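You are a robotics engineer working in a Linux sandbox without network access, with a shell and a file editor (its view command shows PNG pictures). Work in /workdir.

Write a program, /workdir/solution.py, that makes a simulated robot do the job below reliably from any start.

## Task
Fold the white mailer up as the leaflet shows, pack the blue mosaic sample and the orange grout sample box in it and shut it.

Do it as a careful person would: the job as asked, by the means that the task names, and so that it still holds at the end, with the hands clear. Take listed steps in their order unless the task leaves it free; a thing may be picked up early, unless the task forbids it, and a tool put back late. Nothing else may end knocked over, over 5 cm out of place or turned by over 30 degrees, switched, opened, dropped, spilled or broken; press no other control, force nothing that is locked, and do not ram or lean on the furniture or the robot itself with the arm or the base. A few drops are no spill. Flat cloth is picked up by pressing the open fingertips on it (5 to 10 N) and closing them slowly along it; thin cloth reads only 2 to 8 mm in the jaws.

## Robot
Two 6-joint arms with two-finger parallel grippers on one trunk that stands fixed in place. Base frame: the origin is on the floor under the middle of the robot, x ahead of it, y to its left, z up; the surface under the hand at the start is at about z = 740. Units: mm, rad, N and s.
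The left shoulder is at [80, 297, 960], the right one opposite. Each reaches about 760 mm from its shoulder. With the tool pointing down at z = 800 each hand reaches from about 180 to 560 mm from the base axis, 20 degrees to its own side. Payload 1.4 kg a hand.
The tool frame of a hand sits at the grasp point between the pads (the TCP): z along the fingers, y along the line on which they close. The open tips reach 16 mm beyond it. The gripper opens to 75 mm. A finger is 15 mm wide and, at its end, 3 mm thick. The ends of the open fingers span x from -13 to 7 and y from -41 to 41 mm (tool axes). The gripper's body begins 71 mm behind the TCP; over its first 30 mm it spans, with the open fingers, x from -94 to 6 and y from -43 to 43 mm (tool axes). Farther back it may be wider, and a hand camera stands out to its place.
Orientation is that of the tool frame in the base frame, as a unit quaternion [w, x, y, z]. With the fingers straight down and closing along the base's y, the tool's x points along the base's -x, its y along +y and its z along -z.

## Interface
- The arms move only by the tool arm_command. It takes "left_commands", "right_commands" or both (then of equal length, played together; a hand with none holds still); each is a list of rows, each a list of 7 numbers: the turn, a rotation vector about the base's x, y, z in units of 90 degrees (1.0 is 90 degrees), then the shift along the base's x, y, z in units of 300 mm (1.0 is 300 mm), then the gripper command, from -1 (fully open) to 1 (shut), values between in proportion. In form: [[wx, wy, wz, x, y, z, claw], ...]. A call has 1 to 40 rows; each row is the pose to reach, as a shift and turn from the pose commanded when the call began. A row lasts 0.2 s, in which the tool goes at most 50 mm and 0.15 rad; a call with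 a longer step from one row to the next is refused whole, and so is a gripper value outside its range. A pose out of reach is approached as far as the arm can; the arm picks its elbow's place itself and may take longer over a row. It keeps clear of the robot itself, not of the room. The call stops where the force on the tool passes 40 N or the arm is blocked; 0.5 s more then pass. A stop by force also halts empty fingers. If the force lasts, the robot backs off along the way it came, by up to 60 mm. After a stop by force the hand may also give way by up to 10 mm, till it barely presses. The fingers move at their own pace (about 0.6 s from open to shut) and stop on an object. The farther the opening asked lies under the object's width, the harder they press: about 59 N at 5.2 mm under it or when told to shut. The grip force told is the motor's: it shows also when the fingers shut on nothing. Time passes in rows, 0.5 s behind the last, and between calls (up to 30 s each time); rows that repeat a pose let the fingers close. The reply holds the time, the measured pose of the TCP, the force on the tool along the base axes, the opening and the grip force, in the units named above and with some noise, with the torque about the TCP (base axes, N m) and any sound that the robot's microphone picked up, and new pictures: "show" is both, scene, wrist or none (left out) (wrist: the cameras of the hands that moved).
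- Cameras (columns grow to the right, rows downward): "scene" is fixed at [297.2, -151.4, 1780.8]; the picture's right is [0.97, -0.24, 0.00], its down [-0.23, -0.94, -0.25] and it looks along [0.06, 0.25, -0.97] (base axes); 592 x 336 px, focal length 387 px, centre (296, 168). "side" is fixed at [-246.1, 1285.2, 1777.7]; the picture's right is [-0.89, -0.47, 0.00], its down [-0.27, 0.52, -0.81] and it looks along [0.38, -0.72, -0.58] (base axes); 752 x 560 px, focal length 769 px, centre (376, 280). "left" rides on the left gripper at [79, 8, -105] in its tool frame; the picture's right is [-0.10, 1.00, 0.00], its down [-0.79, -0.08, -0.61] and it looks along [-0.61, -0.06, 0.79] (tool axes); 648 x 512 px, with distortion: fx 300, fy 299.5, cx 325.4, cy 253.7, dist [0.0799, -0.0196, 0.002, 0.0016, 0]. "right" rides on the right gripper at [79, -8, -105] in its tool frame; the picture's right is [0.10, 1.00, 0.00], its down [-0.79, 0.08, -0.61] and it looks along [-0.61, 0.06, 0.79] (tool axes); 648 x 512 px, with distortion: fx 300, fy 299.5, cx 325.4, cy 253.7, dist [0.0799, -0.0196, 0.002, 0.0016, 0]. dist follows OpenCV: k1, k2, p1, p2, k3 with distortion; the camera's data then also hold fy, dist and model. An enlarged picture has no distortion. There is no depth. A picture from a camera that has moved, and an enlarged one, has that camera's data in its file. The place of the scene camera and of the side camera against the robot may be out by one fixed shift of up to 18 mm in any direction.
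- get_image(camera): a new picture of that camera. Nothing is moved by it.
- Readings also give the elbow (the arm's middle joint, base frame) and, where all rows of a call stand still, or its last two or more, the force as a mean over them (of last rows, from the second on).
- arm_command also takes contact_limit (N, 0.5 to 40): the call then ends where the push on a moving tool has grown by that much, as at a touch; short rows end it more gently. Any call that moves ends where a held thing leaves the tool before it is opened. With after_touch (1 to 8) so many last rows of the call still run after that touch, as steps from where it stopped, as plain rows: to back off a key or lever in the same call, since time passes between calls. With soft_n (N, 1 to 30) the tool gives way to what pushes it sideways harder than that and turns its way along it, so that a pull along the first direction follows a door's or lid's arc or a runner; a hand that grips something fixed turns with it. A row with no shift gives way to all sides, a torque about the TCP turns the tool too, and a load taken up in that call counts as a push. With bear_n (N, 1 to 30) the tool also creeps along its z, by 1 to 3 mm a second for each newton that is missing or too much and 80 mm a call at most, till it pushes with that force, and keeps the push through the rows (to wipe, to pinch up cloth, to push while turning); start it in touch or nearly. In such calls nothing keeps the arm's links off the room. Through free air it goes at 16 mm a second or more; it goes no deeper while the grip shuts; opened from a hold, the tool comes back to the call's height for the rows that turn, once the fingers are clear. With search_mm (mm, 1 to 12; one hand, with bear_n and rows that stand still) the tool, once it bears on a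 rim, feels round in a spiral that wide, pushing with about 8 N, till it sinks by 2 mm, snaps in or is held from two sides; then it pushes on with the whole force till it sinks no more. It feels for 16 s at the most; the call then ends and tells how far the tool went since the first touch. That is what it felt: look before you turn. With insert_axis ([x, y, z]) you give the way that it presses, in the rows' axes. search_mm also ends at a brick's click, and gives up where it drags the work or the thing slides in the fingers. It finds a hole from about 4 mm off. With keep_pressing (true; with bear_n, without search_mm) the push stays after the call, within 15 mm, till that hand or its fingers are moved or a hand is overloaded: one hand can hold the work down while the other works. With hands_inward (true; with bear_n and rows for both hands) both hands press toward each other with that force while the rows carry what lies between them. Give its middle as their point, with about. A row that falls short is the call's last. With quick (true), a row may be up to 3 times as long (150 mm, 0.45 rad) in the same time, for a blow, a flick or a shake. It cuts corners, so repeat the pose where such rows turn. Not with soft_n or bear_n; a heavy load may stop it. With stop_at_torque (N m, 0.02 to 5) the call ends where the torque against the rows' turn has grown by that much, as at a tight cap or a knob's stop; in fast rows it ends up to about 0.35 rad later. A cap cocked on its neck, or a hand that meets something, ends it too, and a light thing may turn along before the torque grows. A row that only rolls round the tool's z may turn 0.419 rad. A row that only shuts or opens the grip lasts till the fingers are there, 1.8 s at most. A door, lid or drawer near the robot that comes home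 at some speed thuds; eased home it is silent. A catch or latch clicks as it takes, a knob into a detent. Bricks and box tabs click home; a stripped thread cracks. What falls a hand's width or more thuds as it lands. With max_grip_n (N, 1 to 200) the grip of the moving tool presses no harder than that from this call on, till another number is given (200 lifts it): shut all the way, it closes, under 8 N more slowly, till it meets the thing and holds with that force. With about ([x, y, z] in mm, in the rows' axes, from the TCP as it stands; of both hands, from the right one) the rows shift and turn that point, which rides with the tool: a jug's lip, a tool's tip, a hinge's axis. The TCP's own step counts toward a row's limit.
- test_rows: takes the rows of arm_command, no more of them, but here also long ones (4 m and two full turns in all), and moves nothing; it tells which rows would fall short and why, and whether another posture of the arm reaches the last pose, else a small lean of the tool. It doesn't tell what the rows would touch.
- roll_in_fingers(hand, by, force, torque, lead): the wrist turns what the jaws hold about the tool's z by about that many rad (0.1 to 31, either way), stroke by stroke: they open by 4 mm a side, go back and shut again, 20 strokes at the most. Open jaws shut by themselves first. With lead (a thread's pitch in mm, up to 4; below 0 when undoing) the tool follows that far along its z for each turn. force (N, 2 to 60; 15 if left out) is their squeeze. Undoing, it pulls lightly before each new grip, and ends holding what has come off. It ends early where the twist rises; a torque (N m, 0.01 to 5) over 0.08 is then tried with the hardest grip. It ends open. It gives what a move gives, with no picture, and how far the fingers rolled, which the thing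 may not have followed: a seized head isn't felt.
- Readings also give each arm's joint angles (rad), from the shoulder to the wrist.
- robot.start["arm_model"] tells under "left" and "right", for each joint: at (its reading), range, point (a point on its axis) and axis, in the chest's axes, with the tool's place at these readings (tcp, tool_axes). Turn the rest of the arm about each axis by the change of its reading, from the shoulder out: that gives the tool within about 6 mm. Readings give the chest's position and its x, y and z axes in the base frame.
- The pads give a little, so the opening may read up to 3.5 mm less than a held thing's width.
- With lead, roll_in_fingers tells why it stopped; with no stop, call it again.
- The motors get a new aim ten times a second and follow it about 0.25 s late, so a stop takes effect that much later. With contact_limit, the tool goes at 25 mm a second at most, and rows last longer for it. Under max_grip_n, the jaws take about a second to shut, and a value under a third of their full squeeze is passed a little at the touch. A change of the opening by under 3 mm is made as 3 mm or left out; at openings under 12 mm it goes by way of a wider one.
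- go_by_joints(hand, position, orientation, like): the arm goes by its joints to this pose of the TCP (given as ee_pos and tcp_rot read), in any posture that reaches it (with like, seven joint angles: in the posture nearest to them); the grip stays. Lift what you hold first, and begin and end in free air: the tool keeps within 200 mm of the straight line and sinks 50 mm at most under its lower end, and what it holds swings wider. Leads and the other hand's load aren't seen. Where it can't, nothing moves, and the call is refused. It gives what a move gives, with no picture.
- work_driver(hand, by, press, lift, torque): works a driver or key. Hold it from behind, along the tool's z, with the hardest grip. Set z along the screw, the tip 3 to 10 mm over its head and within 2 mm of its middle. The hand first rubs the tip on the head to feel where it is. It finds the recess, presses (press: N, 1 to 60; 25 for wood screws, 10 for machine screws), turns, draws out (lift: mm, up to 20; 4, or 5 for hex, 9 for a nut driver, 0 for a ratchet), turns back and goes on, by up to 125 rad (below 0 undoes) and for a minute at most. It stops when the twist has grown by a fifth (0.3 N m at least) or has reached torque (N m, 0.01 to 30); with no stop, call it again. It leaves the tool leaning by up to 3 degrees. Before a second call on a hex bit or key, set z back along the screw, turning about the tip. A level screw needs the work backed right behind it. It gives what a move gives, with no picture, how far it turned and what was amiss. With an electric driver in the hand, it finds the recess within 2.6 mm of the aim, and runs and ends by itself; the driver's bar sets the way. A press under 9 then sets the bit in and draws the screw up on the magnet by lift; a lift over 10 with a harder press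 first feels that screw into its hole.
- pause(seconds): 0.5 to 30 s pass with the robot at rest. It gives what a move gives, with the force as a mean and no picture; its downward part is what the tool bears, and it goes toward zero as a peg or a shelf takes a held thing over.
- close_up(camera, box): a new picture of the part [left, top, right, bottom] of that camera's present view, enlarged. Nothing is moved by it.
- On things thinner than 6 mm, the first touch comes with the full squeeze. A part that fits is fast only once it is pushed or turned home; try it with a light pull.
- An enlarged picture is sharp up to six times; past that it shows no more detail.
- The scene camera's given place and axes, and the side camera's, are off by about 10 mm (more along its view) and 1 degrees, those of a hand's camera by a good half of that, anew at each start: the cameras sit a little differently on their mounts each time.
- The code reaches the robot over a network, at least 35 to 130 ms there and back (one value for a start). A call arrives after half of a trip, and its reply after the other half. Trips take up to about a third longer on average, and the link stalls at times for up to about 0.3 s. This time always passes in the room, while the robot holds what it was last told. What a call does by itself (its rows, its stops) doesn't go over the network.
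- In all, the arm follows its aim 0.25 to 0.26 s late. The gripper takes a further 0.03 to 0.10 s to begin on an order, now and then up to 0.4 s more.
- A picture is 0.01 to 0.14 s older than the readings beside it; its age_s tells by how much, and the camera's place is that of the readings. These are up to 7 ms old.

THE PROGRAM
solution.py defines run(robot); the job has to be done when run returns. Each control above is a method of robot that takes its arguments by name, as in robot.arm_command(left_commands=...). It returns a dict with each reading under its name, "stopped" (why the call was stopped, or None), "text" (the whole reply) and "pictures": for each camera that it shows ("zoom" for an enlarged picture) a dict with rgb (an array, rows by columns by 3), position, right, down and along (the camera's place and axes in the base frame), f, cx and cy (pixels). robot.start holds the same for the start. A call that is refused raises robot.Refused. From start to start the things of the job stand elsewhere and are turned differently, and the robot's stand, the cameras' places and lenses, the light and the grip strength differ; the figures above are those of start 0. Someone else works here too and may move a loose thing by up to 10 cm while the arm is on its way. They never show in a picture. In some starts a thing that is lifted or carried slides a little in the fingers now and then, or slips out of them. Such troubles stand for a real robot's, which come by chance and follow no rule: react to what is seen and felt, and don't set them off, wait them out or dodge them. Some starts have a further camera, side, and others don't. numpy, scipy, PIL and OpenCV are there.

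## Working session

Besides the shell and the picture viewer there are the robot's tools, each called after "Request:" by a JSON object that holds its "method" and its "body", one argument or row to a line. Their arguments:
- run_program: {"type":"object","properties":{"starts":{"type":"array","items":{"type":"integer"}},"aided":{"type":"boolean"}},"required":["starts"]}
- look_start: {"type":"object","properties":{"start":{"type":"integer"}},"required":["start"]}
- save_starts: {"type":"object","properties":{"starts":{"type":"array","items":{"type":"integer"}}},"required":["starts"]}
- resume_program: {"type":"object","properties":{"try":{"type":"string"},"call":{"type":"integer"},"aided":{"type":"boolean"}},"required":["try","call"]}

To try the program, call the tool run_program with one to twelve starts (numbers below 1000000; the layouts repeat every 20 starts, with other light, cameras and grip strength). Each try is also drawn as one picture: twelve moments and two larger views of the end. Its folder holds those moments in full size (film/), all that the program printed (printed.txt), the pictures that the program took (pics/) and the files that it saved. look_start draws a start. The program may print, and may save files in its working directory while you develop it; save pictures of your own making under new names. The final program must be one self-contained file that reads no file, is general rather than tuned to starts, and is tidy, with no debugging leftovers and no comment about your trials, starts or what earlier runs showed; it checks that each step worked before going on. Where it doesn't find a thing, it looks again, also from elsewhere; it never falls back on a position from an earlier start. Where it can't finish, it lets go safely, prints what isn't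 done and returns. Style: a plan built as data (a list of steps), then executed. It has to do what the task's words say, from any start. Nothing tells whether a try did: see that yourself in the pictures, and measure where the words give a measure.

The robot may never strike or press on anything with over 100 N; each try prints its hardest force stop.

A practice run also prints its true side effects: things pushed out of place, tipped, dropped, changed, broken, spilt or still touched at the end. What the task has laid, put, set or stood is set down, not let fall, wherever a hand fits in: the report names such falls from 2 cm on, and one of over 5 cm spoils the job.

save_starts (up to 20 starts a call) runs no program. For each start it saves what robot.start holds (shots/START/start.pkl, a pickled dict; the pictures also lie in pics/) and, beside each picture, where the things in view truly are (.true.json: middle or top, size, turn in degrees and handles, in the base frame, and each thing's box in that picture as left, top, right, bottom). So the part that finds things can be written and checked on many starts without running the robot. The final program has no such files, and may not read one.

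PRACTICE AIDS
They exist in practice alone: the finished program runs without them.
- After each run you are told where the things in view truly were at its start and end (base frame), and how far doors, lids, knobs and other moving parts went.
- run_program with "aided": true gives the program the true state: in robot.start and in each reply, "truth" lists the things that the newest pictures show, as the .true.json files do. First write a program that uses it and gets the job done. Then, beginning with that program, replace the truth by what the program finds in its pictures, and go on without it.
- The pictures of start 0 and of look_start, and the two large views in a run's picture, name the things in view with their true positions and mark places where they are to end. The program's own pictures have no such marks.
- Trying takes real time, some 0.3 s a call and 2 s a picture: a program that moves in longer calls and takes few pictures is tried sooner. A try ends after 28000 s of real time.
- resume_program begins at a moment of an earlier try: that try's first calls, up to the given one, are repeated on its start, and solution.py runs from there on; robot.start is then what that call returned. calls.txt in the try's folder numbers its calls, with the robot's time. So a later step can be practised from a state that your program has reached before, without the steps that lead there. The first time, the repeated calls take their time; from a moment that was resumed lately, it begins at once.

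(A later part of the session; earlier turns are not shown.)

```bash
cd /workdir/dev; ls; wc -l *.py; cat close.py
```

```text
box.py
calib.py
close.py
core.py
dev2.py
dp.py
draw.py
dry2.py
folds.py
job.py
last.sh
mk2.sh
mont.py
o.sh
oc.sh
old
ortho.py
pl.py
plan0.py
rig.py
vis.py
wr.py
x1.py
x2.py
x3.py
  156 box.py
  123 calib.py
  207 close.py
  126 core.py
  105 dev2.py
   30 dp.py
   22 draw.py
   48 dry2.py
  362 folds.py
  164 job.py
   12 mont.py
   14 ortho.py
   24 pl.py
   26 plan0.py
  222 rig.py
   28 vis.py
    8 wr.py
    5 x1.py
   20 x2.py
   18 x3.py
 1720 total


# ---------------------------------------------------------------- packing and shutting

SAMPLES = {"blue mosaic sample": dict(size=vec(105, 50, 17), grip=30, weight=2.0, across=35),
           "orange grout sample box": dict(size=vec(90, 46, 18), grip=9, weight=0.5, across=-35)}


def release(bench, side):
    """Lets go of a wall and takes the hand out of the way."""
    hand = bench.hands[side]
    bench.go(side, (hand.pose()[0], hand.pose()[1], None, NO_PUSH), rest=0, max_grip_n=200)
    bench.let_go(side, min(hand.gap + 18, WIDE), 80 * unit(UP - hand.pose()[1][:, 2]))
    if bench.held and bench.held[0] == side:
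        bench.held = None


def pack(bench, name):
    """Takes a sample by its long sides and sets it down on the mailer's floor."""
    side, hand, kind = "right", bench.hands["right"], SAMPLES[name]
    width, offset, lean = kind["size"][1], -8, -25

    def grasp(foot, heading, lift=0):
        spot = Mailer((*foot[:2], heading))
        return spot.at(offset, 0, foot[2] - TABLE + 6.5 + lift), spot.axes(lean, 0, 180)

    foot, heading = bench.samples[name]
    turns = sorted(((heading + 90) % 180 - 90 + k for k in (0, 180, -180)), key=lambda a: abs(a - 60))
    heading, = bench.choose(side, product(turns), lambda a: [(*grasp(foot, a, 50), WIDE, bench.mailer)], (), 5)
    bench.fly(side, *grasp(foot, heading, 60), WIDE)
    bench.go(side, grasp(foot, heading, 20), step=20)
    bench.settle(side)
    bench.go(side, grasp(foot, heading), step=8)
    bench.settle(side)
    bench.go(side, (None, None, 0), rest=5, max_grip_n=kind["grip"])
    bench.note("sample grip", side)
    if abs(hand.gap - width) > 5:
        raise Trouble("the %s is not between the fingers" % name)
    mailer = bench.mailer
    goal, square = mailer.at(4, kind["across"], CARD), mailer.place[2]
    beside = mailer.at(-20, -165, foot[2] - TABLE)
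    bench.go(side, (*grasp(foot, heading, 30), None, kind["weight"] * UP), grasp(beside, square, 30), grasp(beside, square, 68),
             grasp(mailer.at(-20, kind["across"], CARD), square, 77), grasp(goal, square, 74), step=25)
    bench.settle(side)
    bench.note("over the box", side); bench.truth("over", ["scene"])
    bench.go(side, grasp(goal, square, 10), step=15)
    bench.settle(side)
    bench.go(side, (*grasp(goal, square, -0.5), None, NO_PUSH), step=4, rest=2)
    bench.note("set down", side)
    bench.let_go(side, width + 12, mailer.way(-12, 0, 85))
    bench.look()


def pin_wall(bench, side):
    """Holds the mailer down with the fingertips on top of that side wall."""
    mailer, s = bench.mailer, SIGN[side]
    spot = mailer.at(0, s * 100, 67)
    R = mailer.axes(*bench.choose(side, product((0, -15), (s * 30, s * 38), (180, 180 + s * 30, 180 + s * 60)), lambda *option: [
        (spot, mailer.axes(*option), 0, mailer.but({"lid": a})) for a in (0, 30, 60)], [side + " " + name for name in ("outer", "top", "inner")]))
    bench.fly(side, spot + 30 * UP, R, 0)
    bench.go(side, (spot + 6 * UP,), step=15)
    bench.settle(side)
    bench.go(side, (spot, None, None, mailer.way(0, -2 * s, -20)), rest=2)
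    bench.note("pin", side)
    if bench.hands[side].pose()[0][2] < spot[2] - 8:
        raise Trouble("the %s wall is not under the fingers" % side)


def fold_wing(bench, side):
    """One finger pushes the wing round while the other backs the lid, so far that the wing springs back only to square."""
    hand, mailer, name = bench.hands[side], bench.mailer, side + " wing"
    crease = Crease(mailer, name)

    def stop(angle, lean, yaw):
        stage = mailer.but({name: angle})
        forward, inward = crease.ray(90 - yaw), crease.ray(180 - yaw)
        R = frame(sind(lean) * inward - cosd(lean) * crease.along, cosd(lean) * inward + sind(lean) * crease.along)
        pusher = crease.at(199, 40, angle, -2) - forward * np.interp(angle, (40, 100), (3.5, 0))
        gap = max(0, (pusher - crease.origin) @ crease.up + np.interp(angle, (95, 115), (6, 1.5)))
        force = folding(stage, name, 40)
        backing = -min(0, force @ crease.up) * crease.up
        return pusher - forward * gap / 2, R, gap, wrench((forward * gap / 2, force), (-forward * gap / 2, backing)), stage

    def entry(*option):
        tip, R = stop(0, *option)[:2]
        return tip - 14 * crease.up - 45 * R[:, 2], tip - 14 * crease.up, R

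    angles = [10, 30, 50, 70, 90, 105, 120, 135, 147, 157]
    option = bench.choose(side, product((55, 62, 48), (0, 6, -6)), lambda *option: [
        (tip, R, gap, stage) for tip, R, gap, _, stage in (stop(a, *option) for a in angles[::-2])]
        + [(tip, entry(*option)[2], 0, mailer) for tip in entry(*option)[:2]], (name, "lid"), 16)
    outside, behind, R = entry(*option)
    bench.fly(side, outside, R, 0)
    bench.go(side, (behind,), step=20, rest=0)
    bench.track(side, [stop(a, *option)[:4] for a in angles], 2, step=12)
    bench.wait(5)
    bench.note("wing", side); bench.truth("wing", ["scene"])
    tip, R, gap, _, _ = stop(100, *option)
    bench.go(side, (stop(135, *option)[0], R, stop(135, *option)[2], NO_PUSH), (tip, R, gap + 14), step=12)
    bench.go(side, (tip - 60 * R[:, 2],), step=20, rest=0)
    bench.look({name: 93})
    if bench.mailer.angles[name] < 87:
        raise Trouble("the %s does not stay in" % name)


def flap_stop(mailer, angle, lid, along, lean, flip, torque=0.0):
    """The stop of a hand that holds the flap at that angle and bears down along the lid."""
    stage = mailer.but({"flap": angle, "lid": lid})
    crease = Crease(stage, "flap")
    tip, twist = crease.at(along, 36, angle), torque * cross(crease.out, crease.up)
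    push = wrench((crease.at(along, 0) - tip, -6 * crease.out - crease.up * torque / 124)) + np.r_[0, 0, 0, twist]
    return tip, crease.axes(angle - 90, lean, flip), None, push, stage


def take_flap(bench, side):
    """Steadies the lid by its tuck flap; a hand that held it before then lets go."""
    hand, mailer, s = bench.hands[side], bench.mailer, SIGN[side]
    now, lid = mailer.angles["flap"], mailer.angles["lid"]
    later = [(40, -3), (84, -3)] * (now < 45)
    option = bench.choose(side, product((s * 66,), (s * 62, s * 72, s * 78, s * 84, s * 50), (-1, 1)), lambda *option: [
        (tip, R, CARD, stage) for tip, R, _, _, stage in (flap_stop(mailer, *key, *option) for key in [(now, lid), *later])],
        ("flap",), 22)
    tip, R = flap_stop(mailer, now, lid, *option)[:2]
    bench.fly(side, tip - 55 * R[:, 2], R, 46)
    bench.go(side, (tip,), step=20)
    bench.settle(side)
    bench.go(side, (None, None, 0), rest=3, max_grip_n=200)
    bench.note("flap grip", side)
    if hand.gap < 1:
        raise Trouble("the flap is not between the fingers")
    if bench.flap_hold:
        other = bench.flap_hold[0]
        bench.go(other, (None, None, None, NO_PUSH), rest=0)
        bench.let_go(other, 30, -60 * bench.hands[other].pose()[1][:, 2])
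    bench.flap_hold = side, option
    bench.go(side, flap_stop(mailer, now, lid, *option)[:4])


def fold_flap(bench):
    """Turns the tuck flap square in the jaws; then the upper finger folds it on, but leaves it springy enough to hold the lid later."""
    (side, option), mailer = bench.flap_hold, bench.mailer
    spring = Crease(mailer, "flap").stiffness
    bench.go(side, *[flap_stop(mailer, a, -3, *option, spring * (17 + 0.4 * a))[:4] for a in range(20, 81, 20)], step=12, turn=5)
    _, R, _, _, stage = flap_stop(mailer, 80, -3, *option)
    crease = Crease(stage, "flap")

    def stop(angle, gap, torque):
        half = crease.ray(170) * gap / 2
        tip = crease.at(option[0], 31, angle, -CARD / 2) + 5 * crease.ray(80) + half
        return tip, R, gap, wrench((-half - 5 * crease.ray(80), -crease.out * torque / (31 * sind(angle))))

    bench.track(side, [stop(a, gap, spring * (17 + 0.4 * a)) for a, gap in ((83, 14), (88, 26), (96, 38), (106, 44), (116, 44), (118, 44))], 3, rest=1)
    bench.wait(6)
    bench.note("flap", side); bench.truth("flap", ["scene"])
    bench.go(side, *[stop(a, 44, spring * (a - 70)) for a in (100, 85, 70)], step=12)
    bench.go(side, flap_stop(mailer, 70, -2, *option)[:2])
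    bench.settle(side)
    bench.go(side, (None, None, 0), rest=3)
    bench.go(side, flap_stop(mailer, 70, -2, *option)[:4])
    bench.look({"flap": 70, "lid": -2})
    if bench.mailer.angles["flap"] < 62:
        raise Trouble("the flap does not stay folded")


def leave_flap(bench):
    side = bench.flap_hold[0]
    bench.go(side, (None, None, None, NO_PUSH), rest=0)
    bench.let_go(side, 30, -60 * bench.hands[side].pose()[1][:, 2])
    bench.flap_hold = None
    bench.look()


def shut_lid(bench):
    """One finger tucks the flap in behind the front wall while the other leads the lid down and then presses it home."""
    side, hand, mailer = "right", bench.hands["right"], bench.mailer
    upright = 90 - mailer.angles["back"]

    def stop(lid, flap, press, along, lean):
        stage = mailer.but({"lid": lid + upright, "flap": 90 if press else flap})
        crease = Crease(stage, "flap")
        first, second = crease.at(along, -28, 0, -CARD / 2), crease.at(along, 36, flap, -CARD / 2)
        tucking = crease.ray(flap + 90) * crease.stiffness * max(0, min(flap - 58, 17 + 0.4 * flap)) / 36
        share = np.interp(lid, (19, 38), (0, 1))
        drag = (4 * (17 + 0.4 * lid) - np.linalg.norm(tucking) * (36 + 124 * cosd(flap))) / (124 * sind(max(flap, 30)))
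        tucking = tucking + (1 - share) * drag * crease.ray(flap)
        first = share * first + (1 - share) * (second + mailer.way(62, 0, 0))
        if press:
            second, tucking = first + mailer.way(-40 * cosd(flap), 0, 40 * sind(flap)), 0 * UP
        R, half = crease.axes(crease.angle_of(second - first) + 180, lean, -1), (second - first) / 2
        push = wrench((-half, crease.up * (press or 1.5 * share)), (half, tucking))
        return first + half + 6 * abs(sind(lean)) * crease.ray(crease.angle_of(half) - 90), R, 2 * np.linalg.norm(half), push, stage

    first = mailer.angles["lid"] - upright, mailer.angles["flap"], 0
    course = [(6, 75, 0), (12, 83, 0), (19, 92, 0), (25, 99, 0), (31, 104, 0), (38, 109, 0), (46, 113, 0), (53, 114, 0), (58, 114, 0), (63, 114, 0), (68, 108, 0)]
    home = [(71, -20, 3), (75, 0, 3), (82, 10, 4), (88, 12, 5), (90, 12, 10), (90, 12, 16)]
    option = bench.choose(side, product((0, -20), (-45, -52, -38)), lambda *option: [
        (tip, R, gap, stage) for tip, R, gap, _, stage in (stop(*key, *option) for key in [first, *course[::2], *home[::2]])], ("lid", "flap"), 22)
    tip, R, gap, _, _ = stop(*first, *option)
    bench.fly(side, tip + 35 * UP, R, gap)
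    bench.go(side, (tip + 8 * UP,), step=15)
    bench.settle(side)
    bench.track(side, [stop(*key, *option)[:4] for key in course], 3.5, step=12, rest=1)
    bench.save("p")
    bench.track(side, [stop(*key, *option)[:4] for key in home], 2, step=12, rest=1)
    bench.wait(8)
    bench.let_go(side, hand.gap, 60 * UP)
    bench.look({"lid": 90 + upright, "flap": 88})
```

```bash
cd /workdir/dev; cat box.py; cat job.py
```

```text
# ---------------------------------------------------------------- the mailer as hinged panels

def mailer_panels():
    """name: (parent, a point of its crease, the way from the crease to its far edge, outline on the flat blank)."""
    def band(a, b, half):
        return [(a, -half), (b, -half), (b, half), (a, half)]

    panels = {"floor": (None, (0, 0), (1, 0), band(-64, 64, 103)),
              "front": ("floor", (-64, 0), (-1, 0), band(-126.7, -64, 100)),
              "back": ("floor", (64, 0), (1, 0), band(64, 127, 100)),
              "lid": ("back", (127, 0), (1, 0), band(127, 251, 92)),
              "flap": ("lid", (251, 0), (1, 0), [(251, -87.5), (296, -87.5), (309.5, -73), (309.5, 73), (296, 87.5), (251, 87.5)])}
    ear = [(70, 100), (125, 100), (122.5, 135), (110.2, 159.5), (70, 159.5)]
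    wing = [(129.5, 92), (245, 92), (227.5, 146), (183, 146), (165.8, 136.3), (147.5, 122.6), (135.2, 109.5)]
    for side, s in (("left", 1), ("right", -1)):
        for name, parent, crease, outline in (
                ("front ear", "front", 100, [(-x, y) for x, y in ear]), ("back ear", "back", 100, ear), ("wing", "lid", 92, wing),
                ("outer", "floor", 103, [(-65.5, 103), (65.5, 103), (65.5, 166), (-65.5, 166)]),
                ("top", side + " outer", 166, [(-62, 166), (62, 166), (62, 173), (-62, 173)]),
                ("inner", side + " top", 173, [(-61.5, 173), (61.5, 173), (58.2, 233.6), (-58.2, 233.6)])):
            panels[side + " " + name] = (parent, (0, s * crease), (0, s), [(x, s * y) for x, y in outline])
    return panels


PANELS = mailer_panels()
UP, DOWN = vec(0, 0, 1), vec(0, 0, -1)


def folded(angles):
    """Each panel's turn and shift from the flat blank, in the mailer's frame."""
    frames = {"floor": (np.eye(3), np.zeros(3))}
    for name, (parent, point, way, _) in PANELS.items():
        if parent:
            R0, t0 = frames[parent]
            R, p = rot(cross(vec(*way, 0), UP) * math.radians(angles.get(name, 0))), vec(*point, 1.5)
            frames[name] = R0 @ R, t0 + R0 @ (p - R @ p)
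    return frames


def half_planes(outline):
    P = np.array(outline, float)
    N = (np.roll(P, -1, 0) - P)[:, ::-1] * [1, -1]
    N *= np.sign(((P - P.mean(0)) * N).sum(1))[:, None] / np.linalg.norm(N, axis=1)[:, None]
    return N, (N * P).sum(1)


BORDERS = {name: half_planes(panel[3]) for name, panel in PANELS.items()}


def panel_distance(name, frame_, points):
    Q = (points - frame_[1]) @ frame_[0]
    N, d = BORDERS[name]
    beside, above = (Q[:, :2] @ N.T - d).max(1), np.abs(Q[:, 2] - 1.5) - 1.5
    return np.hypot(np.maximum(beside, 0), np.maximum(above, 0)) + np.minimum(np.maximum(beside, above), 0)


# ---------------------------------------------------------------- the robot as balls

def beads(a, b, radius, count):
    return np.column_stack([np.linspace(a, b, count), np.full(count, radius)])


def finger_balls():
    balls = []
    for depth in (1.5, 4, 7, 10, 14, 18, 23, 28, 34, 41, 49, 58, 68):
        r = np.interp(depth, (0, 16, 36, 56, 66), (3, 6, 12, 22, 27)) / 2
        back = np.interp(depth, (0, 16, 36, 51, 66), (-6, -20, -41, -58, -96))
        balls.append(beads((back + r, r, -depth), (6 - r, r, -depth), r, math.ceil((6 - back) / r / 1.7)))
    return np.vstack(balls)


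FINGER = finger_balls()
PALM = np.vstack([beads((-82, y, -96), (-6, y, -96), 14, 5) for y in (-30, -10, 10, 30)]
                 + [beads((-44, 0, -125), (-44, 0, -200), 29, 5), beads((0, 0, -134), (65, 0, -134), 7, 6)])


def fingers(gap):
    finger = FINGER + [0, gap / 2, 0, 0]
    return np.vstack([finger, finger * [1, -1, 1, 1]])


def arm_balls(side, q, gap):
    """Balls (x, y, z, radius) that fill the hand and the arm; the two fingers come first."""
    tip, R, P, A = chain(side, q)
    tool = np.vstack([fingers(gap), PALM, [85, 8 if side == "left" else -8, -134, 22]])
    tool[:, :3] = tip + tool[:, :3] @ R.T
    return np.vstack([tool, beads(P[4] - 20 * A[4], P[4] + 65 * A[4], 30, 5),
                      beads(P[3], 0.6 * P[3] + 0.4 * P[4] + 40 * A[4], 32, 3), beads(P[3], P[2], 32, 9)])


def block_distance(points, low, high):
    d = np.maximum(vec(*low) - points, points - vec(*high))
    return np.linalg.norm(np.maximum(d, 0), axis=1) + np.minimum(d.max(1), 0)


def trunk_room(balls):
    return block_distance(balls[:, :3], (-100, -450, 795), (160, 450, 860)) - balls[:, 3] - 15


class Mailer:
    """Where the mailer lies (x, y, heading), how far each crease is folded, and how far its left side is tilted up."""

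    def __init__(self, place, angles=(), tilt=0.0):
        self.place, self.angles, self.tilt = np.array(place, float), {**dict.fromkeys(PANELS, 0.0), **dict(angles)}, tilt

    def but(self, angles=(), **changes):
        return Mailer(**{**vars(self), **changes, "angles": {**self.angles, **dict(angles)}})

    def way(self, *v):
        return rz(self.place[2]) @ vec(*v)

    def at(self, *p):
        return vec(*self.place[:2], TABLE) + self.way(*p)

    def locate(self, point):
        return (point - self.at(0, 0, 0)) @ rz(self.place[2])

    def axes(self, x, y, spin):
        """Tool axes: the wrist leans x degrees toward the lid and y to the left; the camera is turned by spin from the lid's side."""
        return rz(self.place[2]) @ ry(x) @ rx(-y) @ frame(DOWN, (cosd(spin), sind(spin), 0))

    def frames(self):
        B, T, edge = rz(self.place[2]), rx(self.tilt), vec(0, -103 * np.sign(self.tilt), 1.5)
        return {name: (B @ T @ R, self.at(*(edge + T @ (t - edge)))) for name, (R, t) in folded(self.angles).items()}


class Crease:
    """Places and tool axes round a panel's crease; angles count from the panel lying flat."""

    def __init__(self, mailer, name):
        parent, point, way, outline = PANELS[name]
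        R, t = mailer.frames()[parent]
        self.width = ((np.array(outline) - point) @ way).max()
        self.stiffness = np.ptp(np.array(outline) @ np.abs(way[::-1])) * 0.0218
        self.origin, self.out, self.up = R @ vec(*point, 1.5) + t, R @ vec(*way, 0), R[:, 2]
        self.along = R @ vec(abs(way[1]), abs(way[0]), 0)

    def ray(self, angle):
        return self.out * cosd(angle) + self.up * sind(angle)

    def at(self, along, radius, angle=0, above=0):
        return self.origin + along * self.along + radius * self.ray(angle) + above * self.ray(angle + 90)

    def axes(self, roll, lean, flip):
        """Jaws across the crease: square to a panel at the angle roll, leaning along the crease."""
        y, z = flip * self.ray(roll), -cosd(lean) * self.ray(roll + 90) - sind(lean) * self.along
        return np.column_stack([cross(y, z), y, z])

    def locate(self, point):
        d = point - self.origin
        return d @ self.along, d @ self.out, d @ self.up

    def angle_of(self, way):
        return (math.degrees(math.atan2(way @ self.up, way @ self.out)) + 90) % 360 - 90


# ---------------------------------------------------------------- moving among the things

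OTHER = {"left": "right", "right": "left"}
SIGN = {"left": 1, "right": -1, "back": 1, "front": -1}
PARK = {"left": vec(0.9, -0.1, 1.5, 1.3, 0, 0), "right": vec(-0.9, -0.1, 1.5, 1.3, 0, 0)}
DEPTH = np.r_[-FINGER[:, 2], -FINGER[:, 2], np.full(len(PALM) + 18, 200.0)]
NO_PUSH = np.zeros(6)


def wrench(*loads):
    """The push of forces that act at offsets from the middle of the fingertips."""
    return np.r_[sum(f for _, f in loads), sum(cross(r, f) for r, f in loads)]


class Bench(Rig):
    """The robot with what it knows of the things on the table."""
    flap_hold = None

    def __init__(self, robot):
        super().__init__(robot)
        self.mailer, self.held, self.leaflet, self.board = None, None, 2000.0, None
        self.dice = np.random.default_rng(0)

    def balls(self, side, q=None, jaws=None):
        hand = self.hands[side]
        q = hand.q if q is None else q
        return arm_balls(side, q + hand.drift(q, hand.error), hand.gap if jaws is None else jaws)

    def rooms(self, side, q, jaws, frames, other, touching=()):
        """The room that each ball of an arm has to each thing."""
        balls = self.balls(side, q, jaws)
        P, r = balls[:, :3], balls[:, 3]
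        rooms = {"table": P[:, 2] - TABLE - r,
                 "trunk": trunk_room(balls),
                 "leaflet": (self.leaflet - P[:, 0]) * 0.8 + (P[:, 2] - TABLE) * 0.6 - r}
        if self.board is not None:
            rooms["samples"] = block_distance(P, self.board - (90, 70, 50), self.board + (90, 70, 0)) - r
        if other is not None:
            rooms["other arm"] = (cdist(P, other[:, :3]) - other[:, 3]).min(1) - r - 15
        for name, frame_ in frames.items():
            rooms[name] = panel_distance(name, frame_, P) - r + 1000 * (DEPTH < 200) * (name in touching)
        return rooms

    def margin(self, side, tip, R, jaws, mailer, touching=(), other=None):
        """How safely a hand can work in this pose, in mm; parts near the fingertips need less room."""
        q = self.hands[side].posture(tip, R)
        if slack(q) < 0:
            return -100 + 100 * max(slack(q), -1), "reach"
        scale, deep = np.clip(80 / DEPTH, 1, 4), DEPTH > 12
        rooms = self.rooms(side, q, jaws, mailer.frames(), other, touching)
        bend = math.pi + math.atan2(60, 245) - q[2], q[2] - 0.6
        return min((100 * min(slack(q), *bend), "reach"), *(((room * scale)[deep].min(), name) for name, room in rooms.items()))

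    def choose(self, side, options, poses, touching=(), enough=18):
        """The first option whose poses (tip, axes, jaws, mailer) leave enough room, else the roomiest."""
        best, other = (-1e9, None, None), self.balls(OTHER[side])
        for option in options:
            worst = (1e9, None)
            for pose in poses(*option):
                worst = min(worst, self.margin(side, *pose, touching, other))
                if worst[0] <= best[0]:
                    break
            if worst[0] > best[0]:
                best = (*worst, option)
            if best[0] >= enough:
                break
        if best[0] < -6:
            raise Trouble("the %s hand has no room to work (%s)" % (side, best[1]))
        self.chosen = best
        return best[2]

    def route(self, side, goal, jaws):
        """Postures that lead to the goal through free air."""
        hand, frames, other = self.hands[side], self.mailer.frames(), self.balls(OTHER[side])
        reach = vec(450, 450, 400, 260, 190, 110)

        def room(q):
            return min(r.min() for r in self.rooms(side, q, jaws, frames, other).values())

        def length(a, b):
            return np.linalg.norm((b - a) * reach)

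        ends = [(q, room(q) - 2) for q in (hand.q, goal)]

        def free(a, b, wanted):
            t, total = 0.0, length(a, b) + 1e-6
            while t < 1:
                q = a + t * (b - a)
                spare = room(q) - min(wanted, *(r + 0.03 * length(q, end) for end, r in ends))
                if spare < 0:
                    return False
                t += max(8, 0.8 * spare) / total
            return True

        for wanted in (28, 18, 10):
            if free(hand.q, goal, wanted):
                return [goal]
            shares, spreads = self.dice.uniform(-0.1, 1.1, (260, 1)), self.dice.uniform(0.1, 0.7, (260, 1))
            vias = hand.q + shares * (goal - hand.q) + spreads * (self.dice.normal(size=(260, 6)) * 0.6 + (0, -0.4, -0.5, 0, 0, 0))
            vias = sorted(np.clip(vias, Q_MIN + 0.15, Q_MAX - 0.15), key=lambda q: length(hand.q, q) + length(q, goal))
            firsts, lasts = [], []
            for q in (q for q in vias if q[2] > 0.7 and room(q) > wanted):
                first, last = free(hand.q, q, wanted), free(q, goal, wanted)
                if first and last:
                    return [q, goal]
                for way in [[q, b] for b in lasts[:6] if first] + [[a, q] for a in firsts[:6] if last]:
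                    if free(*way, wanted):
                        return way + [goal]
                firsts, lasts = firsts + [q] * first, lasts + [q] * last
        raise Trouble("the %s hand finds no free way" % side)

    def fly(self, side, tip, R, jaws, **options):
        q = self.hands[side].posture(tip, R)
        if slack(q) < 0:
            raise Trouble("the %s hand cannot reach %s" % (side, np.round(tip)))
        self.swing(side, self.route(side, q, max(jaws, self.hands[side].gap)), jaws, **options)
        self.hands[side].goal = tip, R

    def park(self, side):
        if np.abs(self.hands[side].q - PARK[side]).max() > 0.1:
            self.swing(side, self.route(side, PARK[side], self.hands[side].gap))

    def go(self, side, *stops, **options):
        self.move({side: stops}, **options)

    def wait(self, seconds):
        self.call("pause", seconds=seconds)

    def let_go(self, side, jaws, back):
        """Opens the jaws where they stand and draws the hand back by that vector."""
        self.anchor(side)
        self.go(side, (None, None, jaws, NO_PUSH), rest=2)
        hand = self.hands[side]
        tip, R = hand.goal
        ends = [(tip + back, rot(share * cross(R[:, 2], DOWN)) @ R) for share in (0, 0.15, 0.3, 0.5)]
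        self.go(side, next((end for end in ends if slack(hand.posture(*end)) > 0.03), (tip + back / 3, R)), step=20, rest=0)

    def carry(self, side, name):
        """Notes how the hand holds a wall, so that its readings tell where the mailer is."""
        (tip, R), (F, t) = self.hands[side].pose(), self.mailer.frames()[name]
        self.held = side, name, R.T @ F, R.T @ (t - tip)

    def feel(self):
        """Updates the mailer's place from the hand that holds it."""
        side, name, F, t = self.held
        tip, R = self.hands[side].pose()
        _, point, way, _ = PANELS[name]
        F, t, hinge, along = R @ F, tip + R @ t, vec(*point, 1.5), cross(UP, vec(*way, 0))
        heading = math.degrees(math.atan2(cross(along, F @ along)[2], along @ F @ along))
        place = vec(*(F @ hinge + t - rz(heading) @ hinge)[:2], heading)
        angle = Crease(Mailer(place), name).angle_of(F @ vec(*way, 0))
        self.mailer = self.mailer.but({name: angle} if name == "front" else {}, place=place)
        return self.mailer

    def holding(self, mailer, press=0.0):
        """The holding hand's stop for that state of the mailer, bearing on the wall's foot with press."""
        _, name, F0, t0 = self.held
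        (F, t), crease = mailer.frames()[name], Crease(mailer, name)
        R = F @ F0.T
        tip = t - R @ t0
        spring = cross(crease.out, UP) * crease.stiffness * 40 * (name == "front")
        return tip, R, None, wrench((crease.at(0.7 * crease.locate(tip)[0], 0) - tip, press * DOWN)) + np.r_[0, 0, 0, spring]
```

```bash
cd /workdir/dev; cat core.py rig.py vis.py
```

```text
import math
import re
from itertools import product
import numpy as np
import cv2
from scipy.ndimage import map_coordinates
from scipy.spatial.distance import cdist
from scipy.spatial.transform import Rotation

# ---------------------------------------------------------------- geometry

def vec(*a):
    return np.array(a, float)


def unit(v):
    v = np.asarray(v, float)
    return v / np.linalg.norm(v)


def cross(a, b):
    return vec(a[1] * b[2] - a[2] * b[1], a[2] * b[0] - a[0] * b[2], a[0] * b[1] - a[1] * b[0])


def rot(w):
    return cv2.Rodrigues(np.asarray(w, float))[0]


def rotvec(R):
    return Rotation.from_matrix(R).as_rotvec()


def rx(deg):
    return rot([math.radians(deg), 0, 0])


def ry(deg):
    return rot([0, math.radians(deg), 0])


def rz(deg):
    return rot([0, 0, math.radians(deg)])


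def sind(deg):
    return math.sin(math.radians(deg))


def cosd(deg):
    return math.cos(math.radians(deg))


def frame(z, x):
    """Tool axes with the fingers along z and the camera's side toward x."""
    z = unit(z)
    x = unit(np.asarray(x, float) - z * np.dot(x, z))
    return np.column_stack([x, cross(z, x), z])


# ---------------------------------------------------------------- the arms

TIP = 16.0
TABLE = 740.0
SHOULDER = {"left": vec(60, 300, 960), "right": vec(60, -300, 960)}
Q_MIN = vec(-2.58, -1.535, 0.40, -1.535, -1.535, -2.059)
Q_MAX = vec(2.58, 2.059, 3.054, 1.535, 1.535, 2.059)
FLANGE = np.array([[0, 0, 1.0], [0, 1, 0], [-1, 0, 0]])
STIFFNESS = vec(80, 80, 80, 10, 10, 10)
DEAD_BAND = vec(0.0045, 0.014, 0.011, 0.009, 0.009, 0.007)
SAG = vec(0, -0.003, 0, -0.002, -0.001, 0)


def chain(side, q):
    """Fingertip, tool axes, and each joint's point and axis."""
    R = rot([0, 0, q[0]])
    across = R[:, 1]
    shoulder = SHOULDER[side] + 20 * R[:, 0]
    elbow = shoulder + R @ rot([0, q[1], 0]) @ vec(0, 0, 264)
    wrist = elbow + R @ rot([0, q[1] + q[2] - math.pi / 2, 0]) @ vec(245, 0, 60)
    R = R @ rot([0, q[1] + q[2] + q[3] - math.pi / 2, 0])
    centre, yaw_axis = wrist + 74 * R[:, 0], R[:, 2]
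    R = R @ rot([0, 0, q[4]]) @ rot([q[5], 0, 0]) @ FLANGE
    points = np.array([SHOULDER[side], shoulder, elbow, wrist, centre, centre])
    axes = np.array([vec(0, 0, 1), across, across, across, yaw_axis, R[:, 2]])
    return centre + R @ vec(44, 0, 166.3 + TIP), R, points, axes


def solve(side, tip, R):
    """Joint angles that put the fingertip there, or None."""
    w = tip - R @ vec(44, 0, 166.3 + TIP) - SHOULDER[side]
    q1 = math.atan2(w[1], w[0])
    local = rot([0, 0, -q1]) @ R
    q5 = math.asin(np.clip(local[1, 2], -1, 1))
    pitch = math.atan2(-local[2, 2], local[0, 2])
    r, h = math.hypot(w[0], w[1]) - 20 - 74 * math.cos(pitch), w[2] + 74 * math.sin(pitch)
    fore = math.hypot(245, 60)
    c = (r * r + h * h - 264 ** 2 - fore ** 2) / (2 * 264 * fore)
    if abs(c) > 1:
        return None
    bend = math.acos(c)
    q2 = math.atan2(r, h) - math.atan2(fore * math.sin(bend), 264 + fore * math.cos(bend))
    q3 = bend + math.atan2(60, 245)
    q4 = (pitch - q2 - q3 + 1.5 * math.pi) % (2 * math.pi) - math.pi
    roll = (rot([0, pitch, 0]) @ rot([0, 0, q5])).T @ local @ FLANGE.T
    return vec(q1, q2, q3, q4, q5, math.atan2(roll[2, 1], roll[1, 1]))


def slack(q):
    """How far (rad) a posture is from the nearest joint limit."""
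    return -9.0 if q is None else min((q - Q_MIN).min(), (Q_MAX - q).min())


def jacobian(side, q):
    tip, _, points, axes = chain(side, q)
    return np.vstack([np.cross(axes, tip - points).T, axes.T])


def gravity_torque(side, q):
    tip, R, P, A = chain(side, q)
    centres = np.array([(P[1] + P[2]) / 2, (P[2] + P[3]) / 2, (P[3] + P[4]) / 2, P[4], tip + R @ vec(-40, 0, -100)])
    weights = vec(1.47, 0.98, 0.47, 0.4, 0.72) * 9.81e-3
    torque = np.zeros(6)
    for j in range(1, 6):
        arm = weights[j - 1:] @ (centres[j - 1:] - P[j])
        torque[j] = arm[0] * A[j][1] - arm[1] * A[j][0]
    return torque


# ---------------------------------------------------------------- the hands

WIDE = 75.0
ERROR_PRIOR = vec(*[0] * 12, 0.6e-3, 1e-3, 10e-3, 3e-3, 0, 0, 0, 0, -0.006)
ERROR_SIGMA = vec(0.02, 0.02, 0.02, 0.05, 0.05, 0.06, 6, 6, 6, 0.008, 0.008, 0.008,
                  0.5e-3, 1e-3, 3e-3, 3e-3, 2, 2, 1.5, 0.003, 0.003)
PLAY = vec(0.0025, 0.0006, 0, 0, 0.0012, 0.001)
FLEX = vec(0.06, 0.06, 0.07, 0.08, 0.06, 0.06)


def rows_between(side, q0, q1):
    """How many rows a straight way in the joints needs."""
    fastest = 0
    poses = [chain(side, q0 + (q1 - q0) * t)[:2] for t in np.linspace(0, 1, 9 if np.abs(q1 - q0).max() > 0.1 else 2)]
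    for (p0, R0), (p1, R1) in zip(poses, poses[1:]):
        shift = np.linalg.norm(p1 - p0 - TIP * (R1 - R0)[:, 2])
        fastest = max(fastest, shift / 44, np.linalg.norm(rotvec(R1 @ R0.T)) / 0.135)
    return max(1, math.ceil(fastest * (len(poses) - 1)))


class Hand:
    """One arm: its readings, what it was last told, and how its readings err."""

    def __init__(self, side, start):
        self.side = side
        self.error = ERROR_PRIOR.copy()
        self.read(start)
        self.aim = self.q.copy()
        self.way = np.zeros(6)
        self.jaws = min(self.gap, WIDE)
        self.push = np.zeros(6)
        self.goal = self.pose()
        pic, (tip, R, _, _) = start["pictures"][side], chain(side, self.q)
        self.mount = R.T @ (pic["position"] - tip), R.T @ axes_of(pic)

    def read(self, reply):
        j, s = reply[self.side + "_joint angles"], (-1 if self.side == "left" else 1)
        q = vec(s * j[0], j[1], j[3], j[4], -s * (j[5] - math.pi / 2), s * j[6])
        self.q = q
        self.gap = reply[self.side + "_finger_gap"]
        self.grip = reply[self.side + "_grip_force"]
        self.force = np.array(reply[self.side + "_ft_force"], float)

    def drift(self, q, error):
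        return error[:6] + vec(0, *error[12:16], 0) * gravity_torque(self.side, q)

    def model(self, q, give, error):
        """True fingertip pose for these motor angles."""
        tip, R, _, _ = chain(self.side, q + self.drift(q, error) - give)
        tilt, foot = rot([*error[19:21], 0]), SHOULDER[self.side]
        return foot + error[16:19] + tilt @ (tip - foot), tilt @ R

    def lean(self):
        """How far the links trail their motors, by play and by bending under a push."""
        lag = self.aim - self.q
        return PLAY * np.tanh(lag / 0.003) + FLEX * (lag - np.clip(lag, SAG - DEAD_BAND, SAG + DEAD_BAND))

    def pose(self):
        return self.model(self.q, self.lean(), self.error)

    def felt(self):
        """The force with which the fingertip pushes, as the joints' lag shows it."""
        A = jacobian(self.side, self.q)[:3].T / 1000 / (STIFFNESS * DEAD_BAND)[:, None]
        return np.linalg.solve(A.T @ A + 0.01 * np.eye(3), A.T @ ((self.aim - self.q - SAG) / DEAD_BAND))

    def lens(self, error):
        return self.mount[0] + error[6:9], rot(error[9:12]) @ self.mount[1]

    def camera(self):
        (tip, R), (p, C) = self.pose(), self.lens(self.error)
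        return tip + R @ p, R @ C

    def posture(self, tip, R):
        """Motor angles for a true fingertip pose, or None."""
        tilt, foot = rot([*self.error[19:21], 0]), SHOULDER[self.side]
        q = solve(self.side, foot + tilt.T @ (tip - foot - self.error[16:19]), tilt.T @ R)
        return None if q is None else q - self.drift(q, self.error)

    def rows(self, aims):
        """Rows of an arm command for a list of (joint aim, jaws)."""
        (p0, R0, _, _), rows = chain(self.side, self.aim), []
        for q, jaws in aims:
            p, R, _, _ = chain(self.side, q)
            shift = p - p0 - TIP * (R - R0)[:, 2]
            rows.append(np.r_[rotvec(R @ R0.T) / (math.pi / 2), shift / 300, np.clip(1 - 2 * jaws / WIDE, -1, 1)].tolist())
        return rows


class Trouble(Exception):
    pass


class Rig:
    """Both hands, moved along true fingertip paths in spite of soft, sticky joints."""

    def __init__(self, robot):
        self.robot = robot
        self.reply, self.clicks = robot.start, 0
        self.hands = {side: Hand(side, robot.start) for side in SHOULDER}
        self.views = {k: v for k, v in robot.start["pictures"].items() if k not in SHOULDER}

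    def call(self, name, **args):
        self.reply = getattr(self.robot, name)(**args)
        self.clicks += sum(line.count("click") for line in self.reply["text"].splitlines() if line.startswith("heard"))
        if "left_ee_pos" in self.reply:
            for hand in self.hands.values():
                hand.read(self.reply)
        return self.reply

    def send(self, aims, tries=5, **options):
        """Plays lists of (joint aim, jaws), one list for each moving hand; card that slides off a finger does not end them."""
        count = max(len(a) for a in aims.values())
        aims = {s: a + [a[-1]] * (count - len(a)) for s, a in aims.items()}
        steps = {s: [] for s in aims}
        last = {s: self.hands[s].aim for s in aims}
        for k in range(count):
            parts = max(rows_between(s, last[s], a[k][0]) for s, a in aims.items())
            for s, a in aims.items():
                steps[s] += [(last[s] + (a[k][0] - last[s]) * (i + 1) / parts, a[k][1]) for i in range(parts)]
                last[s] = a[k][0]
        total = len(next(iter(steps.values())))
        for first in range(0, total, 40):
            args = {s + "_commands": self.hands[s].rows(a[first:first + 40]) for s, a in steps.items()}
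            reply = self.call("arm_command", **args, **(options if first + 40 >= total else {}))
            halted = reply["stopped"] or ("short" in reply["text"] and reply["text"])
            for s, a in steps.items():
                hand = self.hands[s]
                hand.aim, hand.jaws = a[first:first + 40][-1]
                if halted:
                    hand.aim = hand.q.copy()
            if halted and "left the tool" in halted and tries:
                row = re.search(r"row (\d+)", reply["text"])
                done = min(first + int(row[1]) - 1, total - 1) if row else first
                return self.send({s: a[done:] for s, a in steps.items()}, tries - 1, **options)
            if halted:
                for s in steps:
                    self.hands[s].goal, self.hands[s].push = self.hands[s].pose(), np.zeros(6)
                raise Trouble("the arm was stopped: " + halted)

    def aims_along(self, side, stops, step=30.0, turn=7.0):
        """Joint aims through stops (tip, axes, jaws, push); None keeps the last value."""
        hand = self.hands[side]
        (tip0, R0), jaws, push0 = hand.goal, hand.jaws, hand.push
        q0, out = hand.q, []
        for stop in stops:
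            tip, R, jaws, push = [b if a is None else a for a, b in zip([*stop, None, None, None], (tip0, R0, jaws, push0))]
            push, w = np.r_[push, 0, 0, 0, 0, 0][:6], rotvec(R @ R0.T)
            n = max(1, math.ceil(np.linalg.norm(tip - tip0) / step), math.ceil(math.degrees(np.linalg.norm(w)) / turn),
                    math.ceil(np.linalg.norm((push - push0)[:3]) / 4))
            for t in np.arange(1, n + 1) / n:
                q = hand.posture(tip0 + t * (tip - tip0), rot(t * w) @ R0)
                if slack(q) < 0:
                    raise Trouble("the %s hand cannot reach %s" % (side, np.round(tip)))
                hand.way = np.clip(hand.way + (q - q0) / 0.0015, -1, 1)
                free = q + SAG + (DEAD_BAND + PLAY) * hand.way
                lead = jacobian(side, q).T @ (push0 + t * (push - push0)) / 1000 * (1 + FLEX) / STIFFNESS
                while np.abs(lead).max() > 0.01 and trunk_room(arm_balls(side, free + lead, jaws)).min() < 0:
                    lead *= 0.9
                out.append((np.clip(free + lead, Q_MIN, Q_MAX), jaws))
                q0 = q
            tip0, R0, push0 = tip, R, push
        hand.goal, hand.push = (tip0, R0), push0
        return out

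    def move(self, paths, step=30.0, turn=7.0, rest=1, **options):
        aims = {s: self.aims_along(s, stops, step, turn) for s, stops in paths.items()}
        self.send({s: a + [a[-1]] * rest for s, a in aims.items()}, **options)

    def swing(self, side, postures, jaws=None, **options):
        """Goes by the joints through these postures, in free air."""
        hand, aims = self.hands[side], []
        for q0, q in zip([hand.q, *postures], postures):
            hand.way = np.clip((q - q0) / 0.0015, -1, 1)
            aims.append((q + SAG + DEAD_BAND * hand.way, hand.jaws if jaws is None else jaws))
        hand.goal, hand.push = hand.model(postures[-1], PLAY * hand.way, hand.error), np.zeros(6)
        self.send({side: aims + aims[-1:]}, **options)

    def settle(self, *sides, within=1.2, tries=3):
        """Trims the aim of free hands till their tips stand at the goal."""
        for _ in range(tries):
            aims = {}
            for s in sides:
                hand = self.hands[s]
                if np.linalg.norm(hand.pose()[0] - hand.goal[0]) < within:
                    continue
                miss = hand.posture(*hand.goal) - hand.posture(*hand.pose())
                way = np.sign(miss) * (np.abs(miss) * np.linalg.norm(jacobian(s, hand.q)[:3], axis=0) > 0.4)
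                lead = way * np.maximum(way * (hand.aim - hand.q), 0.8 * DEAD_BAND + way * SAG)
                hand.way = np.where(way == 0, hand.way, way)
                aims[s] = [(np.clip(np.where(way == 0, hand.aim, hand.q + miss + lead), Q_MIN, Q_MAX), hand.jaws)] * 2
            if not aims:
                return
            self.send(aims)

    def track(self, side, stops, most=8.0, **options):
        """Goes through the stops one by one, and pushes harder, by most newtons at most, where the tip falls behind."""
        hand, extra = self.hands[side], np.zeros(6)
        for tip, R, jaws, push in stops:
            self.move({side: [(tip, R, jaws, np.r_[push, 0, 0, 0][:6] + extra)]}, **{"rest": 0, **options})
            J = jacobian(side, hand.q)[:3]
            extra[:3] += np.linalg.solve(J / STIFFNESS @ J.T / 1000 + 0.8 * np.eye(3), hand.goal[0] - hand.pose()[0])
            extra *= most / max(most, np.linalg.norm(extra))
            self.peek("track %s" % np.round(extra[:3], 1), side)

    def anchor(self, side):
        """Takes the place where the hand stands as its goal."""
        hand = self.hands[side]
        hand.goal, hand.way = hand.pose(), np.zeros(6)

    def touch(self, side, way, far, force=5.0, step=1.5):
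        """Feels along way till the tip meets something; returns whether it did."""
        hand = self.hands[side]
        start, R = hand.goal
        for k in range(1, int(far / step) + 1):
            before = hand.pose()[0]
            self.move({side: [(start + way * step * k, R)]}, rest=0)
            if k > 1 and hand.felt() @ way > force and (hand.pose()[0] - before) @ way < 0.5 * step:
                self.anchor(side)
                return True
        return False


# ---------------------------------------------------------------- cameras

def axes_of(pic):
    return Rotation.from_matrix(np.column_stack([pic["right"], pic["down"], pic["along"]])).as_matrix()


def project(pic, Q):
    """Pixels of points given in the camera's frame."""
    z = np.maximum(Q[..., 2], 1e-3)
    x, y = Q[..., 0] / z, Q[..., 1] / z
    if "dist" in pic:
        k1, k2, p1, p2, k3 = pic["dist"]
        r2 = np.minimum(x * x + y * y, 2.5)
        d = 1 + k1 * r2 + k2 * r2 ** 2 + k3 * r2 ** 3
        x, y = x * d + 2 * p1 * x * y + p2 * (r2 + 2 * x * x), y * d + p1 * (r2 + 2 * y * y) + 2 * p2 * x * y
    return np.stack([pic["cx"] + pic["f"] * x, pic["cy"] + pic.get("fy", pic["f"]) * y], -1)


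def rays(pic, uv):
    K = np.array([[pic["f"], 0, pic["cx"]], [0, pic.get("fy", pic["f"]), pic["cy"]], [0, 0, 1.0]])
    xy = cv2.undistortPoints(np.asarray(uv, float).reshape(-1, 1, 2), K, np.array(pic.get("dist", [0] * 5), float))
    return np.column_stack([xy.reshape(-1, 2), np.ones(len(xy))])


def sample(image, uv, order=1):
    return map_coordinates(image, [uv[..., 1] - 0.5, uv[..., 0] - 0.5], order=order, mode="nearest")
```

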